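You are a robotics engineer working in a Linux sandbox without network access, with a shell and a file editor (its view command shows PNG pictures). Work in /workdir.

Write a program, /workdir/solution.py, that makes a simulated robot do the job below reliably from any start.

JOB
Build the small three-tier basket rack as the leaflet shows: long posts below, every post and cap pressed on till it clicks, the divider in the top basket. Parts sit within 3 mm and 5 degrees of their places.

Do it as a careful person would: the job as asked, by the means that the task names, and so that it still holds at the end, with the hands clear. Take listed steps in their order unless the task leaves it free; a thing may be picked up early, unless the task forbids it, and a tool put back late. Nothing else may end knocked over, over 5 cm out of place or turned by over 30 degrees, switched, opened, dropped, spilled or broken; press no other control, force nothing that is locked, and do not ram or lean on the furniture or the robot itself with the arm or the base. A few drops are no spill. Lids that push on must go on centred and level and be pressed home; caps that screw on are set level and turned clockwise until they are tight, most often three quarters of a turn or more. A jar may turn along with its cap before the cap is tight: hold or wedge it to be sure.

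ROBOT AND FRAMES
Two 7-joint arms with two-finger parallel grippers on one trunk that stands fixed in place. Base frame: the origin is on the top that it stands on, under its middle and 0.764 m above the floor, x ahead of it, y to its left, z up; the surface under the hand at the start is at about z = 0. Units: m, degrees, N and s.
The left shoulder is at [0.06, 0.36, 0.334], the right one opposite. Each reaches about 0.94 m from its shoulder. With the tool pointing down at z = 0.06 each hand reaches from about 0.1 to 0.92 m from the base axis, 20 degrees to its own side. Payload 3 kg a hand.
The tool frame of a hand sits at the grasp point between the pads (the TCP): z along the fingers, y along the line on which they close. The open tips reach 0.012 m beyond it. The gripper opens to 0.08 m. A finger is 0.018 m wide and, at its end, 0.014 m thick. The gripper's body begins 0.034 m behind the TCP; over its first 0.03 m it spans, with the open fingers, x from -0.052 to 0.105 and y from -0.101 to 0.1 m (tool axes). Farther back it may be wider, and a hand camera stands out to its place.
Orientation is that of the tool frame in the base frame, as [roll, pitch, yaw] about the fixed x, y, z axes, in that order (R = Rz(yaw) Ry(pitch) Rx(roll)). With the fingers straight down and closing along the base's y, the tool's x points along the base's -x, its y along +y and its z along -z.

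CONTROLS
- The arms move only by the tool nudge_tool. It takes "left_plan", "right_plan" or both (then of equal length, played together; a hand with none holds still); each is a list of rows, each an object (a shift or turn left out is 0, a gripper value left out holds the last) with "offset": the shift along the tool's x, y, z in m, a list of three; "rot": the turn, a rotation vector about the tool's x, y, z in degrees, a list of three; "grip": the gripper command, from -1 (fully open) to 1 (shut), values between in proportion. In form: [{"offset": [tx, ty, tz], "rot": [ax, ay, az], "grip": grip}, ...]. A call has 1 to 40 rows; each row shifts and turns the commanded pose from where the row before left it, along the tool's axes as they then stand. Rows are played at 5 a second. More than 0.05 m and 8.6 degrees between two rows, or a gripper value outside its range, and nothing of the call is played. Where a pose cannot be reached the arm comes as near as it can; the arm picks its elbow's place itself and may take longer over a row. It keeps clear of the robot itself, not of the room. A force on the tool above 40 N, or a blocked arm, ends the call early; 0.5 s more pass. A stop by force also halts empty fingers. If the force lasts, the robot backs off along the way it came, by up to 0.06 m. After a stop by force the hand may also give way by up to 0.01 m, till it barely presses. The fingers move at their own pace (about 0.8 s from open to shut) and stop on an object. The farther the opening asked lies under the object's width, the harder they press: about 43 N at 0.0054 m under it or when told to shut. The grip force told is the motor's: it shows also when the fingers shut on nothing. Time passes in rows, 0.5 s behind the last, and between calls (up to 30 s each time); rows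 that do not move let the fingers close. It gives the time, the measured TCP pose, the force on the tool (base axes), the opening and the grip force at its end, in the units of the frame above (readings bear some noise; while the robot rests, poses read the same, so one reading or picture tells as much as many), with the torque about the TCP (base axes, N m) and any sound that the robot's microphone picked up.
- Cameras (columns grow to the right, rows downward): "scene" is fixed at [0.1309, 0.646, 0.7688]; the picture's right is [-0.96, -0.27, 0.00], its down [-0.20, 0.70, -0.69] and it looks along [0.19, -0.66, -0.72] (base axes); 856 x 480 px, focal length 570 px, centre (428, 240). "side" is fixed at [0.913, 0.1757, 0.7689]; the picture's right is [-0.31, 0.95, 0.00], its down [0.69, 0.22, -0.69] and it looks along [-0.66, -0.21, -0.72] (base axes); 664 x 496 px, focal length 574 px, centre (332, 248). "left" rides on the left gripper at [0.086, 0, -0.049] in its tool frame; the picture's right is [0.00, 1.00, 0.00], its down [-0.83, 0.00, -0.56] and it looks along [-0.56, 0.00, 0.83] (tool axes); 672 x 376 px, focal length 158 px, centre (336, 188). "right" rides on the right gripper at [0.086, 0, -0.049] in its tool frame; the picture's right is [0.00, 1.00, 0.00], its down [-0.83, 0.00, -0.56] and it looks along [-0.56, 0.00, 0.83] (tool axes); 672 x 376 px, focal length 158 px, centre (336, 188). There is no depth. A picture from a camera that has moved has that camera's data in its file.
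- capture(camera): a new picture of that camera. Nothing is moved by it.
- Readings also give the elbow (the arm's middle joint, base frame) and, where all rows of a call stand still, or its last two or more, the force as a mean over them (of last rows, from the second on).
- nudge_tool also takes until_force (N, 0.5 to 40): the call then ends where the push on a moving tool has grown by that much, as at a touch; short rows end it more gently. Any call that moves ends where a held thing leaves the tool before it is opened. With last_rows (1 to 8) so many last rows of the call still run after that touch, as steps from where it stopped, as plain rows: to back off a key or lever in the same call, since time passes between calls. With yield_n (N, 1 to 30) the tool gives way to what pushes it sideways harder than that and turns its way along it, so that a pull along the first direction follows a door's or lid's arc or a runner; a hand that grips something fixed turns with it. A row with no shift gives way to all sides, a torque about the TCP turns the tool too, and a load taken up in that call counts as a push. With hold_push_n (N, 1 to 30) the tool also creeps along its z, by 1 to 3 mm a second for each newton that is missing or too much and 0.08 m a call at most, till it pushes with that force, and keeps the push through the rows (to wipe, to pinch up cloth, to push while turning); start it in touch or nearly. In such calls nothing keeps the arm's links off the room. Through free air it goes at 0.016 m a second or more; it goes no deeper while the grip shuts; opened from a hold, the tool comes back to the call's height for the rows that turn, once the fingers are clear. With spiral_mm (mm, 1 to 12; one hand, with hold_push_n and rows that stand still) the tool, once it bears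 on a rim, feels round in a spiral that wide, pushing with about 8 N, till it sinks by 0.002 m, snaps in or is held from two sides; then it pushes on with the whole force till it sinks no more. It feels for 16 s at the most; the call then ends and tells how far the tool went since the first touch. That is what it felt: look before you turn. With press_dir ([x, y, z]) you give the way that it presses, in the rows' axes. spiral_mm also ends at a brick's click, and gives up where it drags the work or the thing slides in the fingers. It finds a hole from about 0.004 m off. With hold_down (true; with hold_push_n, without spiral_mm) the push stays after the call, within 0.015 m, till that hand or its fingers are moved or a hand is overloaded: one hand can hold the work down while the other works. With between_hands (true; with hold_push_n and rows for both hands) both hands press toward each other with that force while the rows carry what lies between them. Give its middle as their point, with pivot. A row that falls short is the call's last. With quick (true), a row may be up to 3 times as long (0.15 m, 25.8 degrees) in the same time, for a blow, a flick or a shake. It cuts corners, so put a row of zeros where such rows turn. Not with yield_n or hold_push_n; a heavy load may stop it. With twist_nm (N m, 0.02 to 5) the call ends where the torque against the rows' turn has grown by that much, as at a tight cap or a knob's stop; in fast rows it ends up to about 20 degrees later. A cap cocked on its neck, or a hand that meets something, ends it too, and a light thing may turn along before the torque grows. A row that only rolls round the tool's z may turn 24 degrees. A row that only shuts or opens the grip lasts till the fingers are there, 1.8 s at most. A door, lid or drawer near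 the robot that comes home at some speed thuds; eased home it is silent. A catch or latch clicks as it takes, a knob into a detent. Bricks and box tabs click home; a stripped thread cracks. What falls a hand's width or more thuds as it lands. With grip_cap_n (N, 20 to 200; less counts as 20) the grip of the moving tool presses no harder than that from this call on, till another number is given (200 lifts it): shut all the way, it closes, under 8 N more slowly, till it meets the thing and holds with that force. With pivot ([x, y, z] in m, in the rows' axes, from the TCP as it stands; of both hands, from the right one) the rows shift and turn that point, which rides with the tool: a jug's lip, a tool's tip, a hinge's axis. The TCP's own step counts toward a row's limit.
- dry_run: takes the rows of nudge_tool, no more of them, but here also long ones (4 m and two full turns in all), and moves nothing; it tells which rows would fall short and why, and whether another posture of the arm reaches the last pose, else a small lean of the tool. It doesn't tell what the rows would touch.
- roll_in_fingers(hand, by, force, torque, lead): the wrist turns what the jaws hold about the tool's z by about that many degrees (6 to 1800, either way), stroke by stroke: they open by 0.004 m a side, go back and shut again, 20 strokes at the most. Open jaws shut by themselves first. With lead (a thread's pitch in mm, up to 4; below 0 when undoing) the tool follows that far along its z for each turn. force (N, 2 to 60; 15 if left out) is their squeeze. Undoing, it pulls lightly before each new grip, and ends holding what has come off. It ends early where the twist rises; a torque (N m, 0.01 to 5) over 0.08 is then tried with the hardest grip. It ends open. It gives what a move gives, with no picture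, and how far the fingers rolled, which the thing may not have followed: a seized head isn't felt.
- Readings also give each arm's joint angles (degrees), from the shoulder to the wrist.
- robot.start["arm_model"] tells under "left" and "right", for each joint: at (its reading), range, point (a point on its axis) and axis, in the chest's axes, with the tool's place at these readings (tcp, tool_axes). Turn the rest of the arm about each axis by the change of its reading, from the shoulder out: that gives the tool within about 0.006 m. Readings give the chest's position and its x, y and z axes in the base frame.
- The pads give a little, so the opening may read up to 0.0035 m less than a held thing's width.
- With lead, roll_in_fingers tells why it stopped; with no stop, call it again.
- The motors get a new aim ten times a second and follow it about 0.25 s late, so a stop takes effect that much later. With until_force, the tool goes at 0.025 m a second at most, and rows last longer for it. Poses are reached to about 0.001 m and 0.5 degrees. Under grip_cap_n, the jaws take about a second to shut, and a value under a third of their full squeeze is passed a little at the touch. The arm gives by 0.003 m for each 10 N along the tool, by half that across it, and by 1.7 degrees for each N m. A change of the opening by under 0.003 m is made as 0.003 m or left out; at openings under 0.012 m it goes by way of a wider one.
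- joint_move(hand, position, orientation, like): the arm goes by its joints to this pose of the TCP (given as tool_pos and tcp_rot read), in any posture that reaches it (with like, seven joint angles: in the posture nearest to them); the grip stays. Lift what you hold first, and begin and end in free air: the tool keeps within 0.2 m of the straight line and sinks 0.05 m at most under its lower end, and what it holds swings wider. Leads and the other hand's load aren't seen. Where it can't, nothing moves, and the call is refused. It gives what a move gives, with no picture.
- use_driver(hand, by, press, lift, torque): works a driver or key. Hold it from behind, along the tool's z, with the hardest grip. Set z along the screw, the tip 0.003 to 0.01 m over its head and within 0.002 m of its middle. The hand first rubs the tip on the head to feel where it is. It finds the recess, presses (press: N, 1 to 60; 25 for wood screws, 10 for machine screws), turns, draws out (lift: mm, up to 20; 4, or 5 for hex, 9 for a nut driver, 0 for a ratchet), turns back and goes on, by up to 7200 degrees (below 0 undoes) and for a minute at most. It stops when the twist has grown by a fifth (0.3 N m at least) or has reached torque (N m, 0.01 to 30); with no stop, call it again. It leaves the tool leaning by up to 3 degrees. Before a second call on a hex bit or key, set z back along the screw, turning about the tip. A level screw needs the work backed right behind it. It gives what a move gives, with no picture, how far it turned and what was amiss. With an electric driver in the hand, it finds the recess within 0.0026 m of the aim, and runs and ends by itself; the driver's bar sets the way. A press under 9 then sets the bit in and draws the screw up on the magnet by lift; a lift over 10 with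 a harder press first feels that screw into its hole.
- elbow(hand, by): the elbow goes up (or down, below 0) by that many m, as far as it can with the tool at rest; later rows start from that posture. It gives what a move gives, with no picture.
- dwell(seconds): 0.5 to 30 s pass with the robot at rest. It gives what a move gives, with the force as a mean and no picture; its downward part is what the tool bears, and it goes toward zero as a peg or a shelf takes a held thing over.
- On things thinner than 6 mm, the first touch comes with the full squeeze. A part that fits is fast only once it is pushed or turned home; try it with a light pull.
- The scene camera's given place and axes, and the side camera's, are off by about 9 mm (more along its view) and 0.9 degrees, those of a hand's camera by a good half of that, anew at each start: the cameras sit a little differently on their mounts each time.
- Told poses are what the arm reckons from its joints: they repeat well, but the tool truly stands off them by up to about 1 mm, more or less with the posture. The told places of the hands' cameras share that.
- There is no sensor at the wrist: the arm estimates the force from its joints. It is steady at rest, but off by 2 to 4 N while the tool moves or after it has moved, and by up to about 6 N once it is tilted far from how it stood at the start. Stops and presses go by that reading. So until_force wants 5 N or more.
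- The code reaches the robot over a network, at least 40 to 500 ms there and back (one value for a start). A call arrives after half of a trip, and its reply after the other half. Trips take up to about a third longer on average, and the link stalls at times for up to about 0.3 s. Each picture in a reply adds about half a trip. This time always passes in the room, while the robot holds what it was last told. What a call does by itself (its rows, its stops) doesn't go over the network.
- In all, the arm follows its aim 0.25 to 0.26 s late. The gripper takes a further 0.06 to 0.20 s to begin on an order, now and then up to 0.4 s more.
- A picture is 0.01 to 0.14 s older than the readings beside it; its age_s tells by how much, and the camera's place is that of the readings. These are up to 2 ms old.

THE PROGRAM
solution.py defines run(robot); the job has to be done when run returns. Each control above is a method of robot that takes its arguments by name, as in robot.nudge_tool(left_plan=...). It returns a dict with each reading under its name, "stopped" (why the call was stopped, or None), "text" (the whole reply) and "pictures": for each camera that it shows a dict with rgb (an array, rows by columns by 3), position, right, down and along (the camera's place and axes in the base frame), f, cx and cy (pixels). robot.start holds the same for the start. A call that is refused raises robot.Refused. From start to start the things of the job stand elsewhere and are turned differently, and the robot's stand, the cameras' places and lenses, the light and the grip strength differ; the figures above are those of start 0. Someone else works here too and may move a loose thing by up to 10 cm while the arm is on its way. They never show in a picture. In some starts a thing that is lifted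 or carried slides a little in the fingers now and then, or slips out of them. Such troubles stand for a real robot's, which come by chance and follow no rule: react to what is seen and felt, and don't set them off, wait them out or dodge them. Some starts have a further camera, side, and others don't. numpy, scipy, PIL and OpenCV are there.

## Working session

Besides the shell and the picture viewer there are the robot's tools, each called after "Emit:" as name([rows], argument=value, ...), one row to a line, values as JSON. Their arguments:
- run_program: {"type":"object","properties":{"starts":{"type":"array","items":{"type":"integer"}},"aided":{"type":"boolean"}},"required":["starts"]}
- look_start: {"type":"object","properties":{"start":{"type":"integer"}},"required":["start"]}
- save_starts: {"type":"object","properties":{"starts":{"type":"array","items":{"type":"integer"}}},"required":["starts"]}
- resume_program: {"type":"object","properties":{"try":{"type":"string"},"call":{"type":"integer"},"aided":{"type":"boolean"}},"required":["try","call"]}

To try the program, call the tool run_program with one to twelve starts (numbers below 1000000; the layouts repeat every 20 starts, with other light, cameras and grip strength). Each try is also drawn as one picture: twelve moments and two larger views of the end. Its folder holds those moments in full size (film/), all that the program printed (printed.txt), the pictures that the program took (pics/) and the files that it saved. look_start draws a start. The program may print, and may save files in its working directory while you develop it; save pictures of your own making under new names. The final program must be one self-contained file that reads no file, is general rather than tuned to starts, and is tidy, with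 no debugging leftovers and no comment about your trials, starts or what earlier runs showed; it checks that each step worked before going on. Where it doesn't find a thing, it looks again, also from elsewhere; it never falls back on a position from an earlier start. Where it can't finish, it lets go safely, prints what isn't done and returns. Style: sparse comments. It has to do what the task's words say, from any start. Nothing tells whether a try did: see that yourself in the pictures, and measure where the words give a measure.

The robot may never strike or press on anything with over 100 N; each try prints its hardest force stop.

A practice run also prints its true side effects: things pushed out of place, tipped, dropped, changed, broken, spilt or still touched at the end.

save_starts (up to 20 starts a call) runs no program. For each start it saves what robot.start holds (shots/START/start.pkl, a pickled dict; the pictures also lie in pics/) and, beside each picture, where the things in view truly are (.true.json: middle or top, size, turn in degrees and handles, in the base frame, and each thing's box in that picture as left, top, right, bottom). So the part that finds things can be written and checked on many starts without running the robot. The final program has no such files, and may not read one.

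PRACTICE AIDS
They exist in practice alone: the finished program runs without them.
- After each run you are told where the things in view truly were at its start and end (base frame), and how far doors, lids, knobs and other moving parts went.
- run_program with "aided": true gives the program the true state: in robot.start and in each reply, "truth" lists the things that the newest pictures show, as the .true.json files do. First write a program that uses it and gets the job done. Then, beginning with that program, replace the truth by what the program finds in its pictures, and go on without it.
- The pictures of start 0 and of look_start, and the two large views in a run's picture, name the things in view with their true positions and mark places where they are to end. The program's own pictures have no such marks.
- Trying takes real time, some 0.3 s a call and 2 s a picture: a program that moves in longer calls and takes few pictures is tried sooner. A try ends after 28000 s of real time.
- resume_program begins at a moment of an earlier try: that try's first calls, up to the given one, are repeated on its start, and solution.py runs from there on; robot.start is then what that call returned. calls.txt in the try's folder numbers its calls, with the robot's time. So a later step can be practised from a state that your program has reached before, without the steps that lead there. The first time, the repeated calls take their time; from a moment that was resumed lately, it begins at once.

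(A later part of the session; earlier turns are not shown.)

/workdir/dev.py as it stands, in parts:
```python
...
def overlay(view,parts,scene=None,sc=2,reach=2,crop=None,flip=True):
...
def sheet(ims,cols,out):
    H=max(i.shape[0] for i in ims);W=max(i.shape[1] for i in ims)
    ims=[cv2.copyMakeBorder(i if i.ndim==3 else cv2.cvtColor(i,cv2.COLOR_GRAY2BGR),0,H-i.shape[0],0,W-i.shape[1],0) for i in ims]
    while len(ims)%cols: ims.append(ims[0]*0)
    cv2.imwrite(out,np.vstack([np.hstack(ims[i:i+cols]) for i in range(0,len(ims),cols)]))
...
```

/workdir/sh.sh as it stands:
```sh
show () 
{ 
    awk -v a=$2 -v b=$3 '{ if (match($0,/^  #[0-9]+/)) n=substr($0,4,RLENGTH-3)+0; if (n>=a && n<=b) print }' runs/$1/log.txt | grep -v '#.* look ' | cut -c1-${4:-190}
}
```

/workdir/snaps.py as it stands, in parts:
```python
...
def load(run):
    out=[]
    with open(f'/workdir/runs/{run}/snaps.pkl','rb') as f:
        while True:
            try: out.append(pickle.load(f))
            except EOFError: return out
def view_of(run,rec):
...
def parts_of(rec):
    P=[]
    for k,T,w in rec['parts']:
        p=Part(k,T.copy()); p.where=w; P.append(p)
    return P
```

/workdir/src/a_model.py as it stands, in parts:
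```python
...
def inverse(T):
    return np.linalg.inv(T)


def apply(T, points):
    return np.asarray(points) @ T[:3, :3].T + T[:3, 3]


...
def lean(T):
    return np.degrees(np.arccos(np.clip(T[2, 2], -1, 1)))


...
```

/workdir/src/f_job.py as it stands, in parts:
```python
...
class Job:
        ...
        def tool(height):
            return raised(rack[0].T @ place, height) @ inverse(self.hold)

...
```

```bash
cd /workdir; . ./sh.sh; show 021_start41 471 492 250; echo; show 021_start41 869 892 250; grep -h "parts" runs/021_start41/log.txt | cut -c1-600; ls runs/021_start41 runs/021_start41/film
```

```text
  #471 t678 l6 [ 362.3 -143.5  268. ] F[-0.3  0.5 -1.7] w32.0   
  rack [306.2 -58.   59.5] 91.2 lean 0.5 share 0.74 views 1
  mounted short post clicked True rack [306.2 -58.   59.5] 91.2
take short post [ 254.  -369.3   50.5] left cost 2.8 yaw -158 pitch 0
  #473 t683 l9 [ 254.4 -369.1  186.2] F[ 2.2 -0.1 -3.6] w32.0  [ 52  53  37  68 -31  68 -69] 
  #474 t684 l3 [ 255.  -369.3  116.9] F[ 1.2  1.  -2.5] w32.0   
  #476 t686 l1 [ 255.1 -369.1  109. ] F[ 2.5 -0.9 -2.2] w32.0   
  #477 t689 l12 [ 254.7 -369.3   62.9] F[ 1.3  0.5 -1.3] w32.0 u9  
  #478 t690 l1 [ 254.8 -368.8   63.1] F[ 0.8  1.1 -2.2] w14.9   
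  #479 t691 l3 [ 255.1 -368.4   92.9] F[ 3.5  0.3 -3.1] w14.9   
mount 
  #480 t694 l11 [ 254.3 -369.   395.9] F[-0.1 -0.2 -2.7] w14.9  [ 63  58  47  25 -39 103 -76] left hand out of reach, approached as far as the arm can: row 10 (row 10: the arm is stretched; short by 0.032 m and 0.0 degrees)
TROUBLE in mount: the left arm falls short
back_off 
  #481 t695 l2 [ 253.1 -369.2  397.3] F[ 0.7  1.7 -2.6] w14.9   left hand out of reach, approached as far as the arm can: row 1 (row 1: the arm is stretched; short by 0.008 m and 0.0 degrees)
  #482 t698 l7 [ 379.7 -337.5  242.1] F[ 2.4  0.4 -0.6] w14.9   
back_off 
  #483 t700 l4 [ 380.  -337.5  282.7] F[ 1.9  1.1 -4.3] w14.9   
  #484 t703 l13 [ 379.7 -321.   271.6] F[ 1.2 -0.4 -2.4] w14.9  [ 46  46  31  64 -23  75  11] 
  #485 t704 ljoint_move [ 379.7 -320.9  271.5] F[ 2.3  1.8 -2.1] w14.9  [ 52  44  20  65 -14  74   7] 
  #486 t707 l13 [ 380.3 -305.3  261.2] F[ 1.8 -0.1 -3.6] w0.0  [61 39  5 72 -3 69 96] heard: thud | stopped in row 13 (left hand): the held thing left the tool; the commanded pose is now the measured one
back_off 
  #487 t708 l4 [ 380.1 -304.9  299.7] F[ 1.1  0.7 -2.4] w0.0   
  #488 t710 l5 [ 379.8 -304.5  179.6] F[ 0.3  0.9 -4.1] w79.9   
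  #490 t713 l9 [ 379.9 -304.5  180.1] F[ 1.9 -1.2 -0.9] w79.9  [ 53  44  15  77 -12  60  40] 
  #491 t715 l9 [ 379.8 -304.3  179.5] F[ 2.  -0.1 -2.3] w79.9  [ 46  46  25  77 -20  62 -16] 

  #869 t1228 r4 [247.7  30.4 276.3] F[1.5 0.3 1.4] w27.1   
  rack [305.1 -56.7  60.5] 90.5 lean 0.2 share 0.79 views 1
  mounted cap clicked True rack [305.1 -56.7  60.5] 90.5
take cap [510.3  77.9  20.5] left cost 5.1 yaw -6 pitch 20
  #871 t1229 r2 [247.6  30.5 276.1] F[1.6 0.2 1.4] w27.1   
  #872 t1232 r12 [ 327.7 -310.7  391.8] F[0.2 1.4 1.2] w27.1  [ 20 -52  -9 152  -4  83  27] 
  #873 t1234 rjoint_move [ 327.4 -310.3  391.6] F[ 0.8 -0.5  1.5] w27.1  [  7 -51   2 152   3  83  19] 
  #874 t1236 r11 [ 400.1 -620.5  499.8] F[ 0.7  1.2 -0.3] w27.1  [ -8 -26 -23 118 -10  86   2] 
  #875 t1238 rjoint_move [ 400.2 -620.4  499.6] F[ 0.1 -0.2  0.2] w27.1  [-27 -24  -8 118  -4  85  -4] 
  #876 t1239 rjoint_move [ 400.5 -620.4  499.8] F[0.9 0.4 0.2] w27.1  [ -3 -27 -26 118 -12  86   4] 
  #877 t1242 l11 [458.4 335.1 309.7] F[ 1.1 -0.3 -1.6] w27.1  [  9 -30  -5 155  -8  46  21] 
  #878 t1245 l10 [510.1  77.5 139.7] F[ 1.1 -1.4 -1.3] w27.1  [ 19  13  10 139 -47  13  66] 
  #879 t1246 ljoint_move [510.2  77.9 139.5] F[ 0.1  0.1 -0.4] w27.1  [ 26  13   3 140 -43  12  63] 
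  #880 t1247 l4 [510.5  77.1  57.9] F[ 1.1  0.1 -3.8] w27.1   
  #882 t1248 ljoint_move [510.5  77.6  57.9] F[-1.1 -1.6 -0.3] w27.1  [ 43  27 -16 135 -53   1  76] 
  #883 t1249 l1 [510.6  77.4  50.1] F[ 2.8 -1.8 -2.4] w27.1   
  #884 t1251 l6 [511.   76.7  26.6] F[ 1.2 -0.9 -0.3] w27.1 u9  
  #885 t1252 l1 [511.6  77.9  26.5] F[ 0.8 -1.1 -0.3] w27.1   
  #886 t1253 l1 [510.   77.5  26.5] F[ 2.  -2.6 -1. ] w27.1   
  #887 t1253 l1 [511.1  77.1  26.2] F[ 1.4  0.3 -1.5] w27.1   
  #888 t1254 l1 [511.1  77.1  26.1] F[ 1.4  0.2 -1.3] w17.5   
  #889 t1256 l3 [510.2  77.9  56.2] F[ 1.6  1.2 -1.3] w17.5   
mount 
  #890 t1257 l7 [510.2  77.6 236.4] F[ 2.3 -1.4 -3.1] w0.0   heard: thud | stopped in row 6 (left hand): the held thing left the tool; the commanded pose is now the measured one
TROUBLE in mount: left arm: stopped in row 6 (left hand): the held thing left the tool; the commanded pose is now the measured one
back_off 
  #891 t1259 l4 [509.6  77.5 276.2] F[ 1.4  1.6 -2.1] w0.0   
  #892 t1261 l9 [393.   78.7 220.3] F[ 3.2  0.2 -3.7] w79.9  [ 33  -9   7 148   2  42  69] 
  parts [('basket', [399, -317, 33], 0), ('basket', [408, 189, 32], 0), ('divider', [446, -116, 36], 0), ('long post', [258, 111, 60], 0), ('short post', [256, -220, 51], 0), ('short post', [255, -269, 51], 0), ('long post', [258, 160, 60], 0), ('cap', [422, 44, 20], 0), ('cap', [481, -66, 21], 0), ('cap', [467, 56, 21], 0), ('short post', [254, -319, 50], 0), ('long post', [258, 211, 60], 0), ('long post', [258, 261, 60], 0), ('short post', [254, -369, 50], 0), ('cap', [510, 78, 20], 0)] missing []
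  parts [('basket', [408, 189, 32], 0), ('divider', [445, -116, 36], 0), ('short post', [255, -220, 50], 0), ('cap', [301, 220, 20], 0), ('cap', [460, -300, 21], 0), ('cap', [478, -260, 21], 0), ('cap', [510, 78, 20], 0), ('short post', [383, -304, 51], 0)] missing []
  parts [('divider', [446, -115, 37], 0), ('cap', [476, 15, 19], 90)] missing []
runs/021_start41:
calls.txt
film
film.png
log.txt
pics
printed.txt
snaps.pkl
solution.py

runs/021_start41/film:
00_0s.png
01_48s.png
02_85s.png
03_165s.png
04_266s.png
05_369s.png
06_560s.png
07_727s.png
08_896s.png
09_1102s.png
10_1288s.png
11_1529s.png
```

```bash
cd /workdir; . ./sh.sh; show 021_start42 505 512 250; echo; show 021_start47 338 375 200; echo ...; show 021_start47 430 463 250
```

```text
  #505 t767 l6 [241.3 -66.5 265.6] F[-0.6  0.5  0.2] w32.0   
  rack [299.6  18.9  60.6] 87.8 lean 0.3 share 0.71 views 1
  mounted short post clicked True rack [299.6  18.9  60.6] 87.8
take short post [ 246.9 -143.1   51.3] left cost 3.4 yaw -151 pitch -30
  #507 t771 l12 [ 243.7 -107.   251.8] F[-1.2  1.2  2. ] w32.0  [ 50   6  21 121  -7  68 -11] 
  #508 t774 l11 [ 246.4 -143.2  239.1] F[-0.8  2.2  1.2] w32.0  [ 53  11  26 120 -37  66 -51] 
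  #509 t775 l5 [ 246.7 -142.8  155.8] F[-0.6  1.1  2.7] w32.0   left hand out of reach, approached as far as the arm can: row 3 (row 3: the arm would meet the other arm; short by 0.009 m and 0.0 degrees)
TROUBLE in take: the left arm falls short
back_off 
  #510 t777 l4 [ 247.  -142.7  196.1] F[-1.1  2.6  0.8] w32.0   
  #511 t778 l2 [ 246.6 -143.1  221.3] F[0.4 1.9 1.6] w79.8   
  #512 t781 l15 [ 275.  -143.7  220.8] F[-0.8  0.9  0.8] w79.8  [ 50  16  17 113  -2  66  12] 

  #338 t627 r6 [ 362.1 -146.7  197.4] F[ 0.8  0.9 -0.7] w31.8   
  rack [306.1 -61.   59.6] 91.0 lean 0.4 share 0.86 views 1
  mounted long post clicked False rack [306.1 -61.   59.6] 91.0
take long post [253.1 253.4  60. ] right cost 4.1 yaw 135 pitch -10
  #340 t632 r13 [254.3 254.2 160.9] F[-1.   0.6  0.3] w31.8  [ 55  33  23 100 -25  58 -45] 
  #341 t633 r2 [254.7 253.7 134.7] F[0.5 1.2 1. ] w31.8   
  #343 t634 r1 [252.6 253.2 126.6] F[-0.3  0.7  1.7] w31.8   
  #344 t637 r12 [252.7 253.4  83.6] F[-0.8  0.5  1.6] w31.8 u9  
  #345 t638 r1 [253.  252.1  81.9] F[-0.9  0.7  1.2] w31.8   
  #346 t639 r1 [253.4 253.   83.2] F[-0.4  0.8  0.3] w31.8   
  #347 t640 r1 [253.3 253.   82.5] F[0.1 0.8 0.3] w14.7   
  #348 t641 r3 [252.9 253.1 112.6] F[ 0.8  0.9 -0.9] w14.7   
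mount 
  #349 t643 r5 [252.8 253.3 250.4] F[ 0.3  0.5 -0.5] w14.7   
  #350 t646 r13 [ 251.6 -148.6  250.8] F[0.5 2.2 0.3] w14.7  [ 37 -37  11 164   7  63  -4] 
  #351 t648 r4 [ 252.  -147.9  160.6] F[0.3 0.5 0.1] w14.7   
  sight hold change [-0.6  0.2  0.2  0.1 -0.3  0. ]
  rack [306.  -61.   60.2] 90.9 lean 0.2 share 0.88 views 1
  #353 t649 r1 [ 252.4 -149.7  155.9] F[0.  1.7 1.3] w14.7   
  #354 t650 r1 [ 252.3 -148.7  148.5] F[-0.7  0.5  0.9] w14.7   
  #355 t651 r1 [ 252.5 -148.9  149.6] F[-0.1  0.7  0.2] w14.7   
  #356 t652 r1 [ 252.5 -150.   148.6] F[ 0.4 -0.1  0.5] w14.7   
  #357 t653 r1 [ 252.6 -148.9  149.4] F[ 1.1 -0.7  0.5] w14.7   
  #358 t654 r1 [ 251.2 -149.2  149.4] F[ 1.2 -0.1  0.7] w14.7   
  #359 t654 r1 [ 252.1 -149.8  148.4] F[-0.2  0.5  0.6] w14.7   
  #360 t655 r1 [ 253.  -149.7  149.1] F[-0.2  0.5  0. ] w14.7   
  #361 t659 r14 [ 252.8 -149.8  140.6] F[-0.2 -0.1  1.7] w14.7 u6  
  sight hold change [ 0.  -0.  -0.2  0.1 -0.3  0. ]
  rack [305.6 -60.7  57.1] 91.3 lean 3.1 share 0.82 views 1
  #363 t661 r5 [ 252.6 -149.6  160.8] F[-0.1  1.5 -1.1] w14.7   
  #364 t662 r2 [ 257.4 -149.9  160.5] F[0.2 1.  0.5] w14.7   
  sight hold change [ 0.3 -0.  -0.2  0.   0.1  0. ]
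  rack [305.7 -61.2  60. ] 91.2 lean 0.2 share 0.90 views 1
  #366 t663 r1 [ 253.4 -149.2  154.8] F[1.5 1.2 1.3] w14.7   
  #367 t664 r1 [ 252.6 -149.1  148.3] F[-0.5  1.1  1.4] w14.7   
  #368 t665 r1 [ 252.6 -150.3  148.4] F[0.3 1.  0.6] w14.7   
  #369 t666 r1 [ 252.8 -149.1  149.5] F[-0.2  0.9  0.1] w14.7   
  #370 t666 r1 [ 253.3 -149.6  148.8] F[0.2 1.4 0.7] w14.7   
  #371 t667 r1 [ 253.3 -149.6  148.8] F[0.3 1.4 0.5] w14.7   
  #372 t668 r1 [ 252.9 -149.8  147.5] F[-0.7  0.5  1.7] w14.7   
  #373 t669 r1 [ 253.3 -149.9  149.1] F[-0.1  0.   0.8] w14.7   
  #374 t673 r14 [ 252.8 -149.8  140.9] F[0.3 1.3 2.2] w14.7 u6  
  sight hold change [-0.1  0.  -0.1 -0.  -0.  -0. ]
  rack [304.7 -62.3  59.4] 91.0 lean 3.4 share 0.72 views 1
...
  #430 t732 r1 [ 253.4 -148.5  148.2] F[0.3 1.3 1.7] w14.7   
  #431 t733 r1 [ 253.9 -148.6  148.2] F[-0.5  1.5  1.7] w14.7   
  #432 t736 r14 [ 254.3 -148.2  144.8] F[-0.9  1.1  3.4] w15.0 u6  stopped in row 11 (right hand): the force on the tool changed by as much as was asked; the commanded pose now lies on the row's line, as far along as the tool got
  #433 t738 r5 [ 254.  -148.4  164.8] F[ 0.6  1.1 -0.6] w15.0   
  #434 t739 r2 [ 252.1 -149.7  160.2] F[1.1 0.5 1.9] w15.0   
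  sight hold change [ 1.  -0.   0.3 -0.   0.8 -0. ]
  rack [304.8 -62.2  60. ] 91.1 lean 0.2 share 0.89 views 1
  #436 t740 r1 [ 250.2 -152.5  154.7] F[0.9 2.2 0.5] w15.0   
  #437 t741 r1 [ 250.8 -151.8  148.3] F[0.2 0.8 0.9] w15.0   
  #438 t742 r1 [ 250.6 -151.8  148.4] F[0.1 0.9 0.8] w15.0   
  #439 t746 r14 [ 250.1 -151.2  139.2] F[0.3 2.  1.2] w15.0 u6  
  sight hold change [-0.1 -0.   0.  -0.  -0.2 -0. ]
  rack [303.4 -65.2  59.5] 90.0 lean 3.1 share 0.74 views 1
  #441 t748 r5 [ 250.  -151.9  159.4] F[ 0.8  1.2 -0.7] w15.0   
TROUBLE in mount: the long post does not go on
back_off 
  #442 t749 r4 [ 249.6 -152.2  199.4] F[ 0.1  1.6 -1.1] w15.0   
  #443 t752 r12 [ 311.7 -152.3  259.5] F[ 0.6  1.9 -0.9] w15.0  [ 18 -38  23 163  17  53  56] 
  #444 t753 rjoint_move [ 311.7 -152.5  259.8] F[0. 1. 0.] w15.0  [ 32 -36   8 163   6  52  64] 
  #445 t754 r2 [ 311.7 -151.9  259.2] F[0.2 0.8 0.4] w15.0   
  sight hold change [-0.   0.  -0.   0.   0.1  0. ]
  #447 t757 r9 [ 311.5 -151.1  258.5] F[-0.2 -0.2 -0.2] w15.0  [ 42 -35  -3 163  -2  51  12] 
  #448 t759 rjoint_move [ 311.3 -150.9  258.7] F[0.5 0.4 0. ] w15.0  [ 32 -35   9 163   6  52   5] 
  #449 t761 r9 [ 312.1 -152.2  259.1] F[0.2 1.4 0.8] w15.0  [ 43 -35  -4 163  -3  52 -48] 
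  #450 t762 rjoint_move [ 312.  -152.2  259. ] F[ 0.8  1.4 -0.3] w15.0  [ 32 -35   8 163   6  52 -55] 
  #451 t764 r2 [ 312.  -152.2  259. ] F[ 0.8  1.4 -0.5] w15.0   
  sight hold change [ 0.  -0.1  0.1 -0.3  0.2 -0. ]
  #453 t766 r9 [ 312.  -152.3  259.8] F[0.5 1.4 0.5] w15.0  [  44  -35   -4  163   -3   52 -108] 
  #454 t768 rjoint_move [ 312.  -152.4  259.9] F[0.4 1.7 0.2] w15.0  [  33  -35    7  163    5   52 -115] 
  #455 t770 r9 [ 311.9 -152.5  259.2] F[0.6 0.9 0.1] w15.0  [  45  -35   -6  164   -4   52 -167] 
  #456 t772 rjoint_move [ 312.  -152.5  259. ] F[0.3 1.3 0.2] w15.0  [  32  -35    8  164    6   52 -175] 
  #457 t773 r2 [ 311.9 -152.5  259.1] F[0.5 1.3 0.3] w15.0   
  sight hold change [-0.1 -0.1  0.2  0.1 -0.   0. ]
update 
  rack [304.6 -64.1  60.4] 90.2 lean 0.3 share 0.88 views 3
mount 
  #459 t775 r3 [ 311.8 -152.3  300.8] F[ 1.5  1.4 -0.5] w15.0   
  #460 t777 r5 [ 249.2 -151.4  301.4] F[ 2.4  1.3 -0.4] w15.0   
  #461 t779 r5 [ 249.4 -151.2  231.7] F[0.2 1.4 0.3] w15.0   right hand out of reach, approached as far as the arm can: row 3 (row 3: the arm would meet the robot's body; short by 0.035 m and 0.0 degrees)
TROUBLE in mount: the right arm falls short
back_off 
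  #462 t781 r4 [ 248.6 -151.   271.7] F[ 1.   1.3 -1.4] w15.0   
  #463 t782 r3 [ 248.8 -151.6  335.1] F[ 0.8  1.2 -1.7] w15.0   
```

```bash
cd /workdir; cat snaps.py snaps2.py dev.py fa.py | head -150; ls runs/021_start47/pics | head -80 | tr '\n' ' '
```

```text
from dev import *
from PIL import Image
import os
def load(run):
    out=[]
    with open(f'/workdir/runs/{run}/snaps.pkl','rb') as f:
        while True:
            try: out.append(pickle.load(f))
            except EOFError: return out
def view_of(run,rec):
    best=None
    for j in glob.glob(f'/workdir/runs/{run}/pics/*_{rec["hand"]}.json'):
        d=json.load(open(j)); d=d.get('camera',d)
        e=np.linalg.norm(np.array(d['position'])-rec['told'][:3,3])+1e-6*abs(int(os.path.basename(j).split('_')[0])-rec['n'])
        if best is None or e<best[0]: best=(e,j,d)
    e,j,d=best; d=dict(d); d['rgb']=np.array(Image.open(j[:-4]+'png').convert('RGB'))
    c=Camera(); c.seat=rec['seat']; c.wood=rec['wood']
    v=View(d,c,rec['opening']); v.file=j; return v
def parts_of(rec):
    P=[]
    for k,T,w in rec['parts']:
        p=Part(k,T.copy()); p.where=w; P.append(p)
    return P
from snaps import *
def views_between(run,a,b,rec):
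    cams={}
    for d in rec['arms']:
        c=Camera(); vars(c).update(d['camera']); cams[d['name']]=c
    out=[]
    for j in sorted(glob.glob(f'/workdir/runs/{run}/pics/*.json'),key=lambda j:int(os.path.basename(j).split('_')[0])):
        n,h=os.path.basename(j)[:-5].split('_')[:2]; n=int(n)
        if h in cams and a<=n<=b and n>0:
            d=json.load(open(j)); d=dict(d.get('camera',d)); d['rgb']=np.array(Image.open(j[:-4]+'png').convert('RGB'))
            v=View(d,cams[h],0.08); v.n=n; v.hand=h; out.append(v)
    return out
def board_of(rec):
    b=Board.__new__(Board); vars(b).update(rec['board']); return b
import glob, json, pickle, sys, time
exec(''.join(open(f).read() for f in sorted(glob.glob('/workdir/src/*.py'))))
np.set_printoptions(precision=2,suppress=True,linewidth=170)
NAMES={'small footed basket':'footed basket','small basket':'basket','long post':'long post','short post':'short post','post cap':'cap','basket divider':'divider'}
def truth_parts(things):
    out=[]
    for t in things:
        k=NAMES.get(t['name'])
        if not k: continue
        x,y,z=t['centre']; f,top=t['foot_top_z']
        if k=='footed basket': T=pose((x,y,top-0.012),turn('z',t['yaw']))
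        elif k=='basket': T=pose((x,y,top),turn('z',t['yaw']))
        elif k=='divider': T=pose((x,y,f),turn('z',t['yaw']+90))
        else: T=pose((x,y,f))
        out.append(Part(k,T))
    return out
def truth(s):
    th={}
    for f in glob.glob(f'/workdir/shots/{s%20}/pics/*.true.json'):
        for t in json.load(open(f))['things']: th[(t['name'],tuple(t['centre']))]=t
    return truth_parts(th.values())
def survey_views(s,run='007'):
    data=pickle.load(open(f'/workdir/runs/{run}_start{s}/survey.pkl','rb'))[0]
    cams={'left':Camera(),'right':Camera()}
    vs=[]
    for h,p,o in data:
        v=View(p,cams[h],o); v.hand=h; vs.append(v)
    return vs,cams
def overlay(view,parts,scene=None,sc=2,reach=2,crop=None,flip=True):
    im=cv2.resize(view.rgb[...,::-1].astype(np.uint8),None,fx=sc,fy=sc,interpolation=cv2.INTER_CUBIC)
    allp=[]
    for p in parts:
        e=Edges(view,p,scene or parts,reach)
        if not len(e.points): continue
        px=view.project(apply(p.T,e.points))[0]; allp.append(px)
        for q,f,w,x in zip(px,e.found,e.weight,e.expected):
            c=(0,255,0) if w>0.3*x else (255,128,0)
            cv2.circle(im,tuple((((q+0.5)*sc-0.5)*16).round().astype(int)),10,c,-1,cv2.LINE_AA,4)
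    if crop is not None:
        c=(view.project(np.array(crop[0]))[0]*sc).astype(int); r=crop[1]*sc
        im=cv2.copyMakeBorder(im,r,r,r,r,0); c=np.clip(c,0,[672*sc,376*sc]); im=im[c[1]:c[1]+2*r,c[0]:c[0]+2*r]
    return np.ascontiguousarray(im[::-1,::-1]) if flip else im
def sheet(ims,cols,out):
    H=max(i.shape[0] for i in ims);W=max(i.shape[1] for i in ims)
    ims=[cv2.copyMakeBorder(i if i.ndim==3 else cv2.cvtColor(i,cv2.COLOR_GRAY2BGR),0,H-i.shape[0],0,W-i.shape[1],0) for i in ims]
    while len(ims)%cols: ims.append(ims[0]*0)
    cv2.imwrite(out,np.vstack([np.hstack(ims[i:i+cols]) for i in range(0,len(ims),cols)]))
def show(d): return np.r_[d[:3]*1000,np.degrees(d[3:])]
def rectify(view,T,half=(0.02,0.02),res=0.0001,grid=0.005):
    xs=np.arange(-half[0],half[0]+res/2,res); ys=np.arange(-half[1],half[1]+res/2,res)
    X,Y=np.meshgrid(xs,ys); px=view.project(apply(T,np.stack([X,Y,0*X],-1)))[0]
    im=np.clip(view.read(view.rgb,px,cv2.INTER_CUBIC),0,255)[...,::-1].astype(np.uint8).copy()
    if grid:
        for x in np.arange(-round(half[0]/grid),round(half[0]/grid)+1)*grid:
            for y in np.arange(-round(half[1]/grid),round(half[1]/grid)+1)*grid:
                cv2.circle(im,(int(round((x+half[0])/res)),int(round((y+half[1])/res))),2 if x==0 and y==0 else 1,(255,255,0),-1)
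    return im
from snaps import *
def world_of(r):
    st=pickle.load(open('shots/0/start.pkl','rb'))
    class L: reply=st
    arms=[]
    for d in r['arms']:
        a=Arm.__new__(Arm); vars(a).update(d); a.link=L; a.camera=Camera(); vars(a.camera).update(d['camera']); arms.append(a)
    w=World(arms); w.board=Board.__new__(Board); vars(w.board).update(r['board']); w.to_do=r['to_do']
    for (k,T,where),x in zip(r['parts'],r['extra']):
        p=Part(k,T.copy()); vars(p).update(x); p.where=where; (w.rack if where=='rack' else w.loose).append(p)
    return w
if __name__=='__main__':
  for run,i in (('016_start7',102),('016_start8',104),('016_start11',95),('016_start4',91),('016_start10',88)):
    r=load(run)[i]; w=world_of(r); T=r['told']@inverse(CAMERA); T[2,3]=0.068 if 'trouble' in r['tag'] else 0.061; a=w.arms[0]
    q,J,A,room=a.solve([T]); print(run,'leaflet',show(difference(w.board.leaflet,np.eye(4))).round(),'q',q[0].round())
    R=w.room()
    for n,p in (('wrist',J[0,4]),('j7',J[0,6]),('heel',T[:3,3]-0.207*T[:3,2]),('fore.3',J[0,4]*.7+J[0,3]*.3)):
        print('   ',n,(p*1000).round(),'to parts',round(R.tree.query(p)[0]*1000),'to leaflet',round(-apply(inverse(w.board.leaflet),p)[0]*1000))
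000_left.json 000_left.png 000_right.json 000_right.png 000_scene.json 000_scene.png 000_side.json 000_side.png 015_left.json 015_left.png 018_left.json 018_left.png 022_left.json 022_left.png 027_left.json 027_left.png 034_left.json 034_left.png 042_left.json 042_left.png 046_left.json 046_left.png 050_left.json 050_left.png 055_left.json 055_left.png 058_left.json 058_left.png 060_left.json 060_left.png 075_right.json 075_right.png 082_right.json 082_right.png 089_right.json 089_right.png 092_right.json 092_right.png 097_right.json 097_right.png 1009_left.json 1009_left.png 1012_left.json 1012_left.png 1022_left.json 1022_left.png 1026_left.json 1026_left.png 102_right.json 102_right.png 1040_left.json 1040_left.png 1045_left.json 1045_left.png 104_right.json 104_right.png 1055_left.json 1055_left.png 1066_left.json 1066_left.png 106_right.json 106_right.png 1078_left.json 1078_left.png 1088_left.json 1088_left.png 1091_left.json 1091_left.png 1095_left.json 1095_left.png 1116_left.json 1116_left.png 1119_left.json 1119_left.png 120_left.json 120_left.png 132_left.json 132_left.png 140_left.json 140_left.png 
```

```bash
cd /workdir; . ./sh.sh; show 021_start47 375 430 200 | grep -v " r1 \[" ; show 021_start47 500 540 200
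```

```text
  sight hold change [-0.1  0.  -0.1 -0.  -0.  -0. ]
  rack [304.7 -62.3  59.4] 91.0 lean 3.4 share 0.72 views 1
  #376 t675 r5 [ 252.6 -150.1  160.2] F[ 0.1  0.8 -0.2] w14.7   
  #377 t676 r2 [ 256.7 -149.1  163. ] F[-0.1  0.8 -0.9] w14.7   
  sight hold change [ 0.1  0.  -0.  -0.  -0.1 -0. ]
  rack [305.5 -61.9  60.3] 91.1 lean 0.1 share 0.87 views 1
  #387 t686 r14 [ 253.5 -149.   143.8] F[-0.8  0.4  2.2] w14.7 u6  stopped in row 11 (right hand): the force on the tool changed by as much as was asked; the commanded pose now lies on the row's line,
  #388 t688 r5 [ 253.8 -149.3  163.9] F[0.5 1.1 0.3] w14.7   
  #389 t689 r2 [ 253.1 -150.4  161.2] F[1.1 0.9 0.8] w14.7   
  sight hold change [ 0.3  0.  -0.1 -0.   0.2  0. ]
  rack [305.8 -61.3  60.4] 91.1 lean 0.2 share 0.91 views 1
  #396 t697 r14 [ 251.7 -150.5  140. ] F[1.1 0.5 1.5] w14.7 u6  
  sight hold change [ 0.  -0.  -0.1  0.  -0.   0. ]
  rack [304.1 -63.   59.3] 90.8 lean 3.2 share 0.74 views 1
  #398 t699 r5 [ 252.  -150.   159.9] F[-0.5  0.2  0.1] w14.7   
  #399 t700 r2 [ 255.2 -150.6  163.8] F[-0.3  0.4 -0.7] w14.7   
  sight hold change [ 0.1  0.  -0.1  0.  -0.2  0. ]
  rack [305.1 -62.3  60.1] 91.0 lean 0.2 share 0.90 views 1
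  #409 t711 r14 [ 251.9 -149.5  139.1] F[0.8 0.8 1.2] w14.7 u6  
  sight hold change [-0.1  0.  -0.2 -0.   0.1 -0. ]
  rack [304.9 -61.2  55.9] 91.1 lean 3.6 share 0.79 views 1
  #411 t713 r5 [ 252.1 -149.8  158.9] F[-0.6  1.2 -0.2] w14.7   
  #412 t715 r2 [ 257.  -149.8  157. ] F[0.2 1.  0.8] w14.7   
  sight hold change [ 0.1  0.  -0.1  0.   0.   0. ]
  rack [304.8 -62.5  60.2] 90.9 lean 0.2 share 0.88 views 1
  #422 t725 r14 [ 253.1 -150.6  143.4] F[0.2 2.1 2. ] w14.7 u6  stopped in row 10 (right hand): the force on the tool changed by as much as was asked; the commanded pose now lies on the row's line, as
  #423 t727 r5 [ 252.8 -151.   163.4] F[ 0.5  1.5 -0.5] w14.7   
  #424 t728 r2 [ 252.6 -149.8  160.2] F[ 0.8 -0.2  1. ] w14.7   
  sight hold change [ 0.1 -0.   0.2  0.   0.3  0. ]
  rack [304.9 -62.3  60.1] 91.0 lean 0.2 share 0.89 views 1
  #500 t845 rjoint_move [309.1 182.3 179.7] F[0.4 1.3 0.6] w80.1  [ 46  20  20 117 -10  44  42] 
  #501 t848 r9 [309.8 181.3 179.7] F[ 1.3  0.  -0.1] w80.1  [ 39  22  27 116 -14  45 -16] 
  #502 t849 rjoint_move [309.7 181.4 179.7] F[1.2 0.9 0.2] w80.1  [ 46  20  20 117  -9  44 -18] 
  #503 t850 r2 [309.8 181.3 179.5] F[1.2 0.8 0.3] w80.1   
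  #505 t853 r9 [310.2 181.5 179.2] F[-0.4  0.9  0.9] w80.1  [ 37  22  29 116 -15  45 -75] 
  #506 t854 rjoint_move [310.4 181.4 179. ] F[ 0.4  0.9 -0.2] w80.1  [ 48  20  18 117  -9  44 -79] 
  #507 t856 r9 [309.5 181.3 179.4] F[-0.8  1.   0.3] w80.1  [  38   22   29  116  -14   45 -135] 
  #508 t858 rjoint_move [309.5 181.4 179.6] F[-0.3  0.2 -0.6] w80.1  [  46   20   20  116   -9   45 -138] 
  #509 t858 r2 [309.6 181.3 179.5] F[-0.2  0.1 -0.7] w80.1   
update 
  rack [304.2 -65.1  59.2] 90.2 lean 0.1 share 0.80 views 3
take long post [201.7 181.3  60. ] right cost 4.1 yaw 10 pitch -20
  #511 t864 r8 [308.6 181.4 414.1] F[ 0.4  0.7 -0.9] w32.5   
  #512 t866 r11 [271.1 182.  413.7] F[ 1.   0.1 -0.3] w32.5  [ 48   6  24  99  -9  78 -65] 
  #513 t869 r10 [236.2 180.9 413.8] F[-0.3  1.5  0.1] w32.5  [52 11 22 90 -4 93  0] 
  #514 t872 r10 [201.8 180.8 413.8] F[1.2 1.7 1.1] w32.5  [51  6 19 98 15 86 58] 
  #515 t874 r9 [202.2 180.6 135.6] F[1.1 0.9 1.3] w32.5  [ 56  24  15 117  14  51  50] 
  #517 t876 r1 [201.9 181.8 128.2] F[0.5 1.6 1.6] w32.5   
  #518 t879 r12 [202.  182.1  82.2] F[0.3 1.2 1.2] w32.5 u9  
  #519 t880 r1 [202.3 182.   82.1] F[0.3 1.3 1.6] w14.7   
  #520 t881 r3 [201.9 181.7 112.5] F[ 0.1  0.3 -0.5] w14.7   
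mount 
  #521 t883 r6 [202.  181.8 252.8] F[-0.4  1.1 -0.4] w14.7   
  #522 t886 r11 [ 250.3 -152.4  252.7] F[-0.6  2.4  1.2] w14.7  [ 40 -32   1 160  11  70  25] 
  #523 t888 r4 [ 250.3 -152.1  160.5] F[-0.3  0.7  0.6] w14.7   
  sight hold change [-0.2 -0.5  0.3  0.7 -0.   0.2]
  rack [304.  -63.8  59.8] 90.3 lean 0.2 share 0.73 views 1
  #525 t889 r1 [ 250.4 -151.3  155.2] F[-0.5  1.1  1.8] w14.7   
  #526 t890 r1 [ 250.6 -151.2  149. ] F[0.5 1.6 1.5] w14.7   
  #527 t891 r1 [ 249.3 -151.5  149.1] F[0.7 1.2 0.9] w14.7   
  #528 t892 r1 [ 249.6 -152.5  149.2] F[1.2 1.7 0.9] w14.7   
  #529 t892 r1 [ 249.5 -151.5  148.9] F[1.  0.8 1.5] w14.7   
  #530 t893 r1 [ 250.4 -151.4  148.7] F[0.7 0.3 1.8] w14.7   
  #531 t894 r1 [ 250.4 -151.4  148.7] F[0.7 0.5 1.6] w14.7   
  #532 t895 r1 [ 249.3 -151.3  148.7] F[0.6 0.7 1.5] w14.7   
  #533 t899 r14 [ 249.5 -151.6  141.4] F[0.1 0.9 1.5] w14.7 u6  
  sight hold change [-0.1  0.1  0.2 -0.1 -0.1 -0. ]
  rack [303.9 -64.3  60.9] 89.9 lean 0.9 share 0.88 views 1
  #535 t901 r5 [ 249.9 -151.4  134.7] F[0.  1.  2.5] w14.7 u5  
let_go 
  #536 t902 r1 [ 251.1 -151.1  134.7] F[0.1 1.1 1.7] w14.7   
  #537 t903 r1 [ 251.1 -151.1  134.6] F[0.2 1.1 1.7] w31.8   
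  #538 t904 r6 [ 251.2 -150.9  197.7] F[-0.1  1.3 -0.9] w31.8   
  rack [305.  -63.4  60.6] 90.3 lean 0.4 share 0.87 views 1
  mounted long post clicked False rack [305.  -63.4  60.6] 90.3
press_pair 
  #540 t909 r9 [ 253.5 -147.4  194. ] F[0.5 0.8 0.6] w0.0  [ 48 -28   2 168  -2  50 -10] 
```

```bash
cd /workdir; cat > y1.py <<'E'
from snaps import *
run=sys.argv[1]; ns=[int(x) for x in sys.argv[2:]]
R=load(run); ims=[]
for n in ns:
    r=[r for r in R if r['n']==n][0]; v=view_of(run,r); P=parts_of(r); held=[p for p in P if p.where=='held']
    h=held[0]; c=apply(h.T,(0,0,0.025))
    T=inverse(v.tool)@h.T
    print(n,'foot in tool',(T[:3,3]*1000).round(1),'axis',T[:3,2].round(3),'world lean',round(lean(h.T),1),'tool pitch',round(np.degrees(np.arcsin(-v.tool[2,0])),1),'yaw',round(np.degrees(np.arctan2(-v.tool[0,1],v.tool[1,1]))))
    ims.append(overlay(v,[p for p in P if p.where!='loose'],P,sc=5,crop=(c,45)))
sheet(ims,3,'v/y1.png')
E
python3 y1.py 021_start47 352 362 365 375 524 534
```

```text
352 foot in tool [-13.6   0.2  73.1] axis [ 0.18  0.   -0.98] world lean 1.0 tool pitch -9.5 yaw 46
362 foot in tool [-13.5   0.2  72.9] axis [ 0.18  0.   -0.98] world lean 0.5 tool pitch -10.2 yaw 46
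365 foot in tool [-13.2   0.2  72.7] axis [ 0.18  0.   -0.98] world lean 2.7 tool pitch -12.2 yaw 46
375 foot in tool [-13.4   0.2  72.6] axis [ 0.18  0.   -0.98] world lean 0.2 tool pitch -10.4 yaw 46
524 foot in tool [-24.8  -0.5  70.2] axis [ 0.34  0.01 -0.94] world lean 0.8 tool pitch -19.5 yaw 11
534 foot in tool [-24.9  -0.4  70.4] axis [ 0.34  0.01 -0.94] world lean 0.7 tool pitch -19.1 yaw 11
```

View /workdir/v/y1.png

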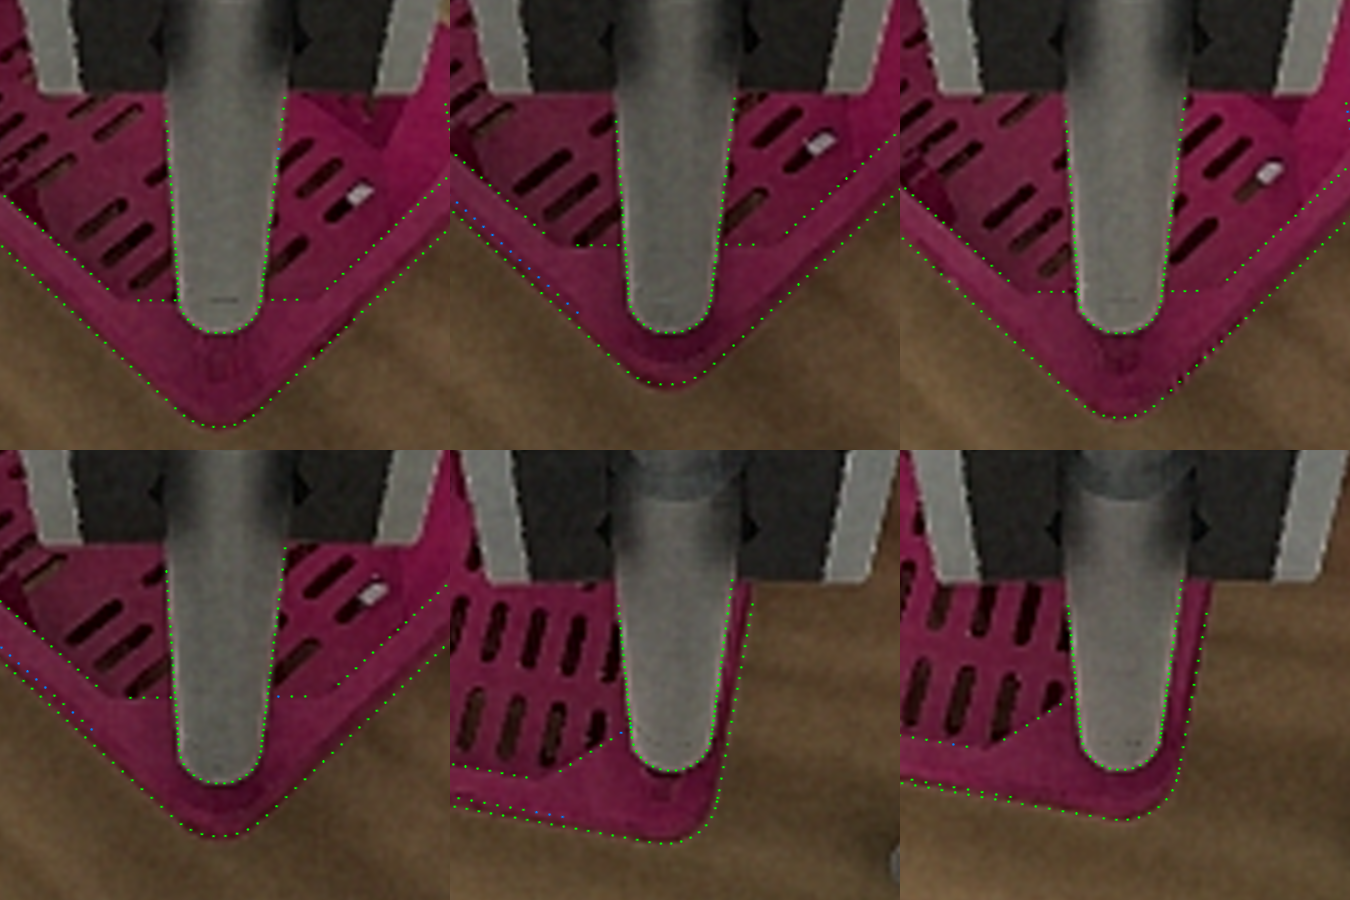

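```bash
cd /workdir; sed -n 352,362p runs/021_start47/calls.txt | cut -c1-400; ls runs/021_start47; python3 - <<'E'
import pickle
st=pickle.load(open('/workdir/shots/0/start.pkl','rb'))
print(st['arm_model']['right']['range'])
E
```

```text
352 648.0 s capture
353 649.2 s nudge_tool
354 650.0 s nudge_tool
355 650.9 s nudge_tool
356 651.8 s nudge_tool
357 652.6 s nudge_tool
358 653.5 s nudge_tool
359 654.3 s nudge_tool
360 655.2 s nudge_tool
361 658.6 s nudge_tool
362 658.8 s capture
calls.txt
film
film.png
log.txt
pics
printed.txt
snaps.pkl
solution.py
[[-164.0, 164.0], [-99.0, 99.0], [-164.0, 164.0], [6.0, 174.0], [-164.0, 164.0], [-33.0, 179.0], [-209.0, 119.0]]
```

```bash
cd /workdir; . ./sh.sh; show 021_start57 205 300 200 | awk '{print}' | cut -c1-130 | head -100
```

```text
  #205 t357 r6 [ 357.2 -157.5  197.7] F[-0.7  2.6 -1.6] w32.0   
  rack [304.6 -69.4  59.9] 89.1 lean 0.4 share 0.87 views 1
  mounted long post clicked False rack [304.6 -69.4  59.9] 89.1
take long post [258.1 246.2  60.2] right cost 4.2 yaw 151 pitch -20
  #207 t362 r13 [257.  245.4 161.1] F[-1.4  2.2 -1.7] w32.0  [ 49  34  32 101 -42  63 -50] 
  #208 t364 r2 [257.3 246.1 133.8] F[-1.2  1.9 -2.3] w32.0   
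  #210 t365 rjoint_move [257.5 246.4 133.9] F[-1.9  3.  -2.8] w32.0  [ 57  35  23 101 -39  59 -51] 
  #211 t366 r1 [257.3 246.1 125.7] F[-1.9  2.3 -1.5] w32.0   
  #212 t367 r1 [258.4 246.7 125.8] F[-2.   2.  -1.7] w32.0   
  #213 t370 r11 [258.9 246.7  83.1] F[ 0.1  1.8 -1.1] w32.0 u9  
  #214 t371 r1 [258.6 246.6  82. ] F[ 0.4  0.8 -0.8] w32.0   
  #215 t372 r1 [258.2 246.4  81.9] F[ 0.3  0.7 -0.8] w14.7   
  #216 t374 r3 [258.3 246.6 111.8] F[ 1.   1.9 -1.6] w14.7   
mount 
  #217 t376 r6 [258.4 245.8 252.8] F[-2.6  0.4 -1.7] w14.7   
  #218 t380 r14 [ 248.1 -156.2  253.5] F[-1.8  3.3 -2.2] w14.7  [ 29 -32  20 158   8  73 -10] 
  #219 t381 rjoint_move [ 248.  -155.8  253.4] F[-1.9  3.2 -2.1] w14.7  [ 36 -31  12 158   4  73  -7] 
  #220 t382 r4 [ 247.5 -155.4  161.4] F[-0.4  1.5 -0.7] w14.7   
  sight hold change [-0.1  0.7  0.3 -0.4 -0.8 -0.2]
  rack [304.6 -69.5  60.1] 89.1 lean 0.1 share 0.87 views 1
  #222 t384 r1 [ 249.  -154.9  154.1] F[ 0.4  2.1 -1. ] w14.7   
  #223 t385 r1 [ 248.6 -154.8  149.1] F[ 0.7  1.6 -1. ] w14.7   
  #224 t386 r1 [ 249.4 -154.5  148.1] F[ 0.1  1.2 -0.7] w14.7   
  #225 t387 r1 [ 248.4 -155.1  148.1] F[ 0.6  1.4 -1.2] w14.7   
  #226 t388 r1 [ 248.4 -155.1  148. ] F[ 0.5  1.4 -1.2] w14.7   
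  #227 t389 r1 [ 249.4 -154.5  149. ] F[ 0.   1.4 -1.3] w14.7   
  #228 t390 r1 [ 249.3 -154.5  149. ] F[ 0.1  1.4 -1.4] w14.7   
  #229 t390 r1 [ 248.5 -155.2  147.7] F[ 0.1  1.5 -1.3] w14.7   
  #230 t394 r14 [ 248.7 -155.   140.2] F[ 0.   1.  -1.6] w14.7 u6  
  sight hold change [ 1.  -0.2 -0.9  0.1  0.1  0. ]
  rack [304.8 -69.8  59.8] 89.0 lean 1.1 share 0.92 views 1
  #232 t396 r5 [ 248.2 -155.5  160.2] F[ 0.   0.2 -3.3] w14.7   
  #233 t397 r2 [ 247.9 -155.4  158.2] F[-0.4 -0.3 -3.1] w14.7   
  sight hold change [ 0.5 -0.  -0.5  0.  -0.2  0. ]
  rack [304.3 -70.1  59.9] 89.0 lean 0.1 share 0.88 views 1
  #235 t399 r1 [ 249.3 -154.9  153.6] F[-0.4  0.9 -2.5] w14.7   
  #236 t400 r1 [ 248.  -154.8  146.2] F[-0.5  1.2 -1.9] w14.7   
  #237 t401 r1 [ 248.9 -154.3  146.2] F[-1.3  1.  -1.8] w14.7   
  #238 t402 r1 [ 249.1 -154.3  147.5] F[-1.3  0.9 -2.5] w14.7   
  #239 t403 r1 [ 248.7 -154.3  147.3] F[-1.1  0.8 -2.4] w14.7   
  #240 t404 r1 [ 248.7 -155.   146.2] F[-1.1  2.4 -2.3] w14.7   
  #241 t405 r1 [ 248.5 -155.   146.1] F[-1.3  2.3 -2. ] w14.7   
  #242 t406 r1 [ 249.4 -154.7  146.9] F[-1.8  1.6 -2.3] w14.7   
  #243 t408 r14 [ 249.4 -155.   143. ] F[-2.   1.3 -1.6] w14.7 u6  stopped in row 9 (right hand): the force on the tool changed by
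  #244 t410 r5 [ 248.7 -154.3  162.9] F[-0.6  1.6 -3.2] w14.7   
  #245 t411 r2 [ 248.8 -154.3  159.3] F[-1.3  2.1 -2.6] w14.7   
  sight hold change [ 0.6 -0.1 -0.6  0.1 -0.1  0. ]
  rack [304.  -70.1  60. ] 89.1 lean 0.1 share 0.90 views 1
  #247 t413 r1 [ 249.8 -153.7  152.7] F[-1.   1.8 -1.8] w14.7   
  #248 t414 r1 [ 250.  -153.4  145.7] F[-1.2  2.5 -2.2] w14.7   
  #249 t416 r14 [ 249.6 -153.8  143.5] F[-0.7  2.4 -1. ] w14.7 u6  stopped in row 7 (right hand): the force on the tool changed by
  #250 t417 r5 [ 249.7 -153.2  163.6] F[-0.3  2.5 -3.7] w14.7   
  #251 t418 r2 [ 249.6 -153.2  158.5] F[-0.3  3.3 -2.7] w14.7   
  sight hold change [ 0.5 -0.  -0.3  0.   0.1  0. ]
  rack [304.3 -69.8  59.9] 89.1 lean 0.2 share 0.92 views 1
  #253 t420 r1 [ 248.3 -155.4  151.5] F[-0.7  3.3 -2.6] w14.7   
  #254 t421 r1 [ 248.9 -153.9  146.3] F[-0.4  1.4 -2. ] w15.0   
  #255 t422 r1 [ 248.1 -154.7  146.1] F[-0.1  2.  -1.8] w15.0   
  #256 t423 r1 [ 248.7 -155.5  145.1] F[-0.9  2.  -2.3] w15.0   
  #257 t424 r1 [ 249.1 -154.2  145. ] F[-1.   1.5 -1.9] w15.0   
  #258 t425 r1 [ 248.2 -154.8  145.9] F[-1.3  1.5 -1.9] w15.0   
  #259 t426 r1 [ 248.2 -154.8  145.9] F[-1.4  1.4 -1.8] w15.0   
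  #260 t427 r1 [ 249.1 -154.6  145.7] F[-0.9  1.5 -2. ] w15.0   
  #261 t429 r14 [ 249.1 -154.6  143.1] F[-1.1  1.9 -1.2] w15.0 u6  stopped in row 6 (right hand): the force on the tool changed by
  #262 t430 r5 [ 249.  -154.8  162.9] F[-0.8  3.2 -3.3] w15.0   
  #263 t432 r2 [ 249.4 -153.3  158.4] F[-0.5  3.3 -2.9] w15.0   
  sight hold change [ 0.4 -0.1 -0.3  0.  -0.1  0. ]
  rack [304.2 -69.8  60. ] 89.2 lean 0.1 share 0.91 views 1
  #265 t433 r1 [ 249.4 -153.3  151.8] F[-0.1  3.  -1.1] w15.0   
  #266 t434 r1 [ 248.8 -152.2  145.8] F[-0.4  2.1 -1.8] w15.0   
  #267 t435 r1 [ 249.3 -153.4  145.7] F[-1.4  1.8 -2.5] w15.0   
  #268 t436 r1 [ 248.9 -153.5  145.5] F[-1.6  1.8 -2.7] w15.0   
  #269 t437 r1 [ 249.1 -153.4  145.6] F[-1.7  1.8 -2.8] w15.0   
  #270 t438 r1 [ 250.1 -152.7  145.4] F[-1.7  1.7 -3.2] w15.0   
  #271 t439 r1 [ 249.5 -152.6  145.5] F[-1.2  1.  -3.5] w15.0   
  #272 t440 r1 [ 249.2 -152.6  145.4] F[-0.9  1.  -2.8] w15.0   
  #273 t442 r14 [ 249.3 -152.7  143.6] F[-0.4  1.1 -2.8] w15.0 u6  stopped in row 7 (right hand): the force on the tool changed by
  #274 t444 r5 [ 249.5 -152.5  164. ] F[-0.6  0.  -3.3] w15.0   
  #275 t445 r2 [ 249.9 -153.7  157.9] F[ 0.4  1.5 -1.6] w15.0   
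  sight hold change [ 0.3 -0.  -0.2  0.  -0.2  0. ]
  rack [304.3 -69.8  60. ] 89.2 lean 0.1 share 0.90 views 1
  #277 t446 r1 [ 250.9 -154.   151.1] F[ 0.7  0.7 -2. ] w15.0   
  #278 t447 r1 [ 250.8 -153.5  144.8] F[ 0.9  1.  -1.9] w15.0   
  #279 t448 r1 [ 250.6 -153.8  144.8] F[ 1.4  1.7 -2. ] w15.0   
  #280 t449 r1 [ 251.3 -154.5  144.2] F[ 0.8  1.9 -1.7] w15.0   
  #281 t450 r1 [ 251.2 -154.5  144.2] F[ 1.1  2.  -2.6] w15.0   
  #282 t451 r1 [ 250.6 -153.6  144.2] F[ 0.6  2.1 -2.9] w15.0   
  #283 t452 r1 [ 250.8 -153.6  145.1] F[ 0.8  2.  -2.7] w15.0   
  #284 t453 r1 [ 250.8 -153.6  145. ] F[ 0.7  1.9 -2.7] w15.0   
  #285 t455 r14 [ 250.4 -153.8  142.9] F[ 0.4  3.  -2.6] w15.0 u6  stopped in row 7 (right hand): the force on the tool changed by
  #286 t457 r5 [ 250.8 -153.6  162.4] F[-2.1  3.  -2.9] w15.0   
  #287 t458 r2 [ 251.  -153.5  156.9] F[-1.2  2.5 -1.5] w15.0   
  sight hold change [ 0.7 -0.  -0.7  0.   0.   0. ]
  rack [304.4 -69.6  60. ] 89.5 lean 0.1 share 0.92 views 1
  #289 t459 r1 [ 252.  -151.4  150.4] F[-1.1  3.  -0.8] w15.0   
  #290 t460 r1 [ 252.2 -150.8  144.9] F[-0.3  2.   3.3] w15.0   
  #291 t461 r1 [ 252.2 -150.6  144.6] F[-0.6  1.2  6.2] w15.0   
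  #292 t462 r1 [ 252.6 -151.9  144.6] F[-1.1  1.3  6.8] w15.0   
  #293 t463 r1 [ 252.2 -150.8  143.6] F[-1.6  1.2  7.4] w15.0   
TROUBLE in mount: the right hand met something
```

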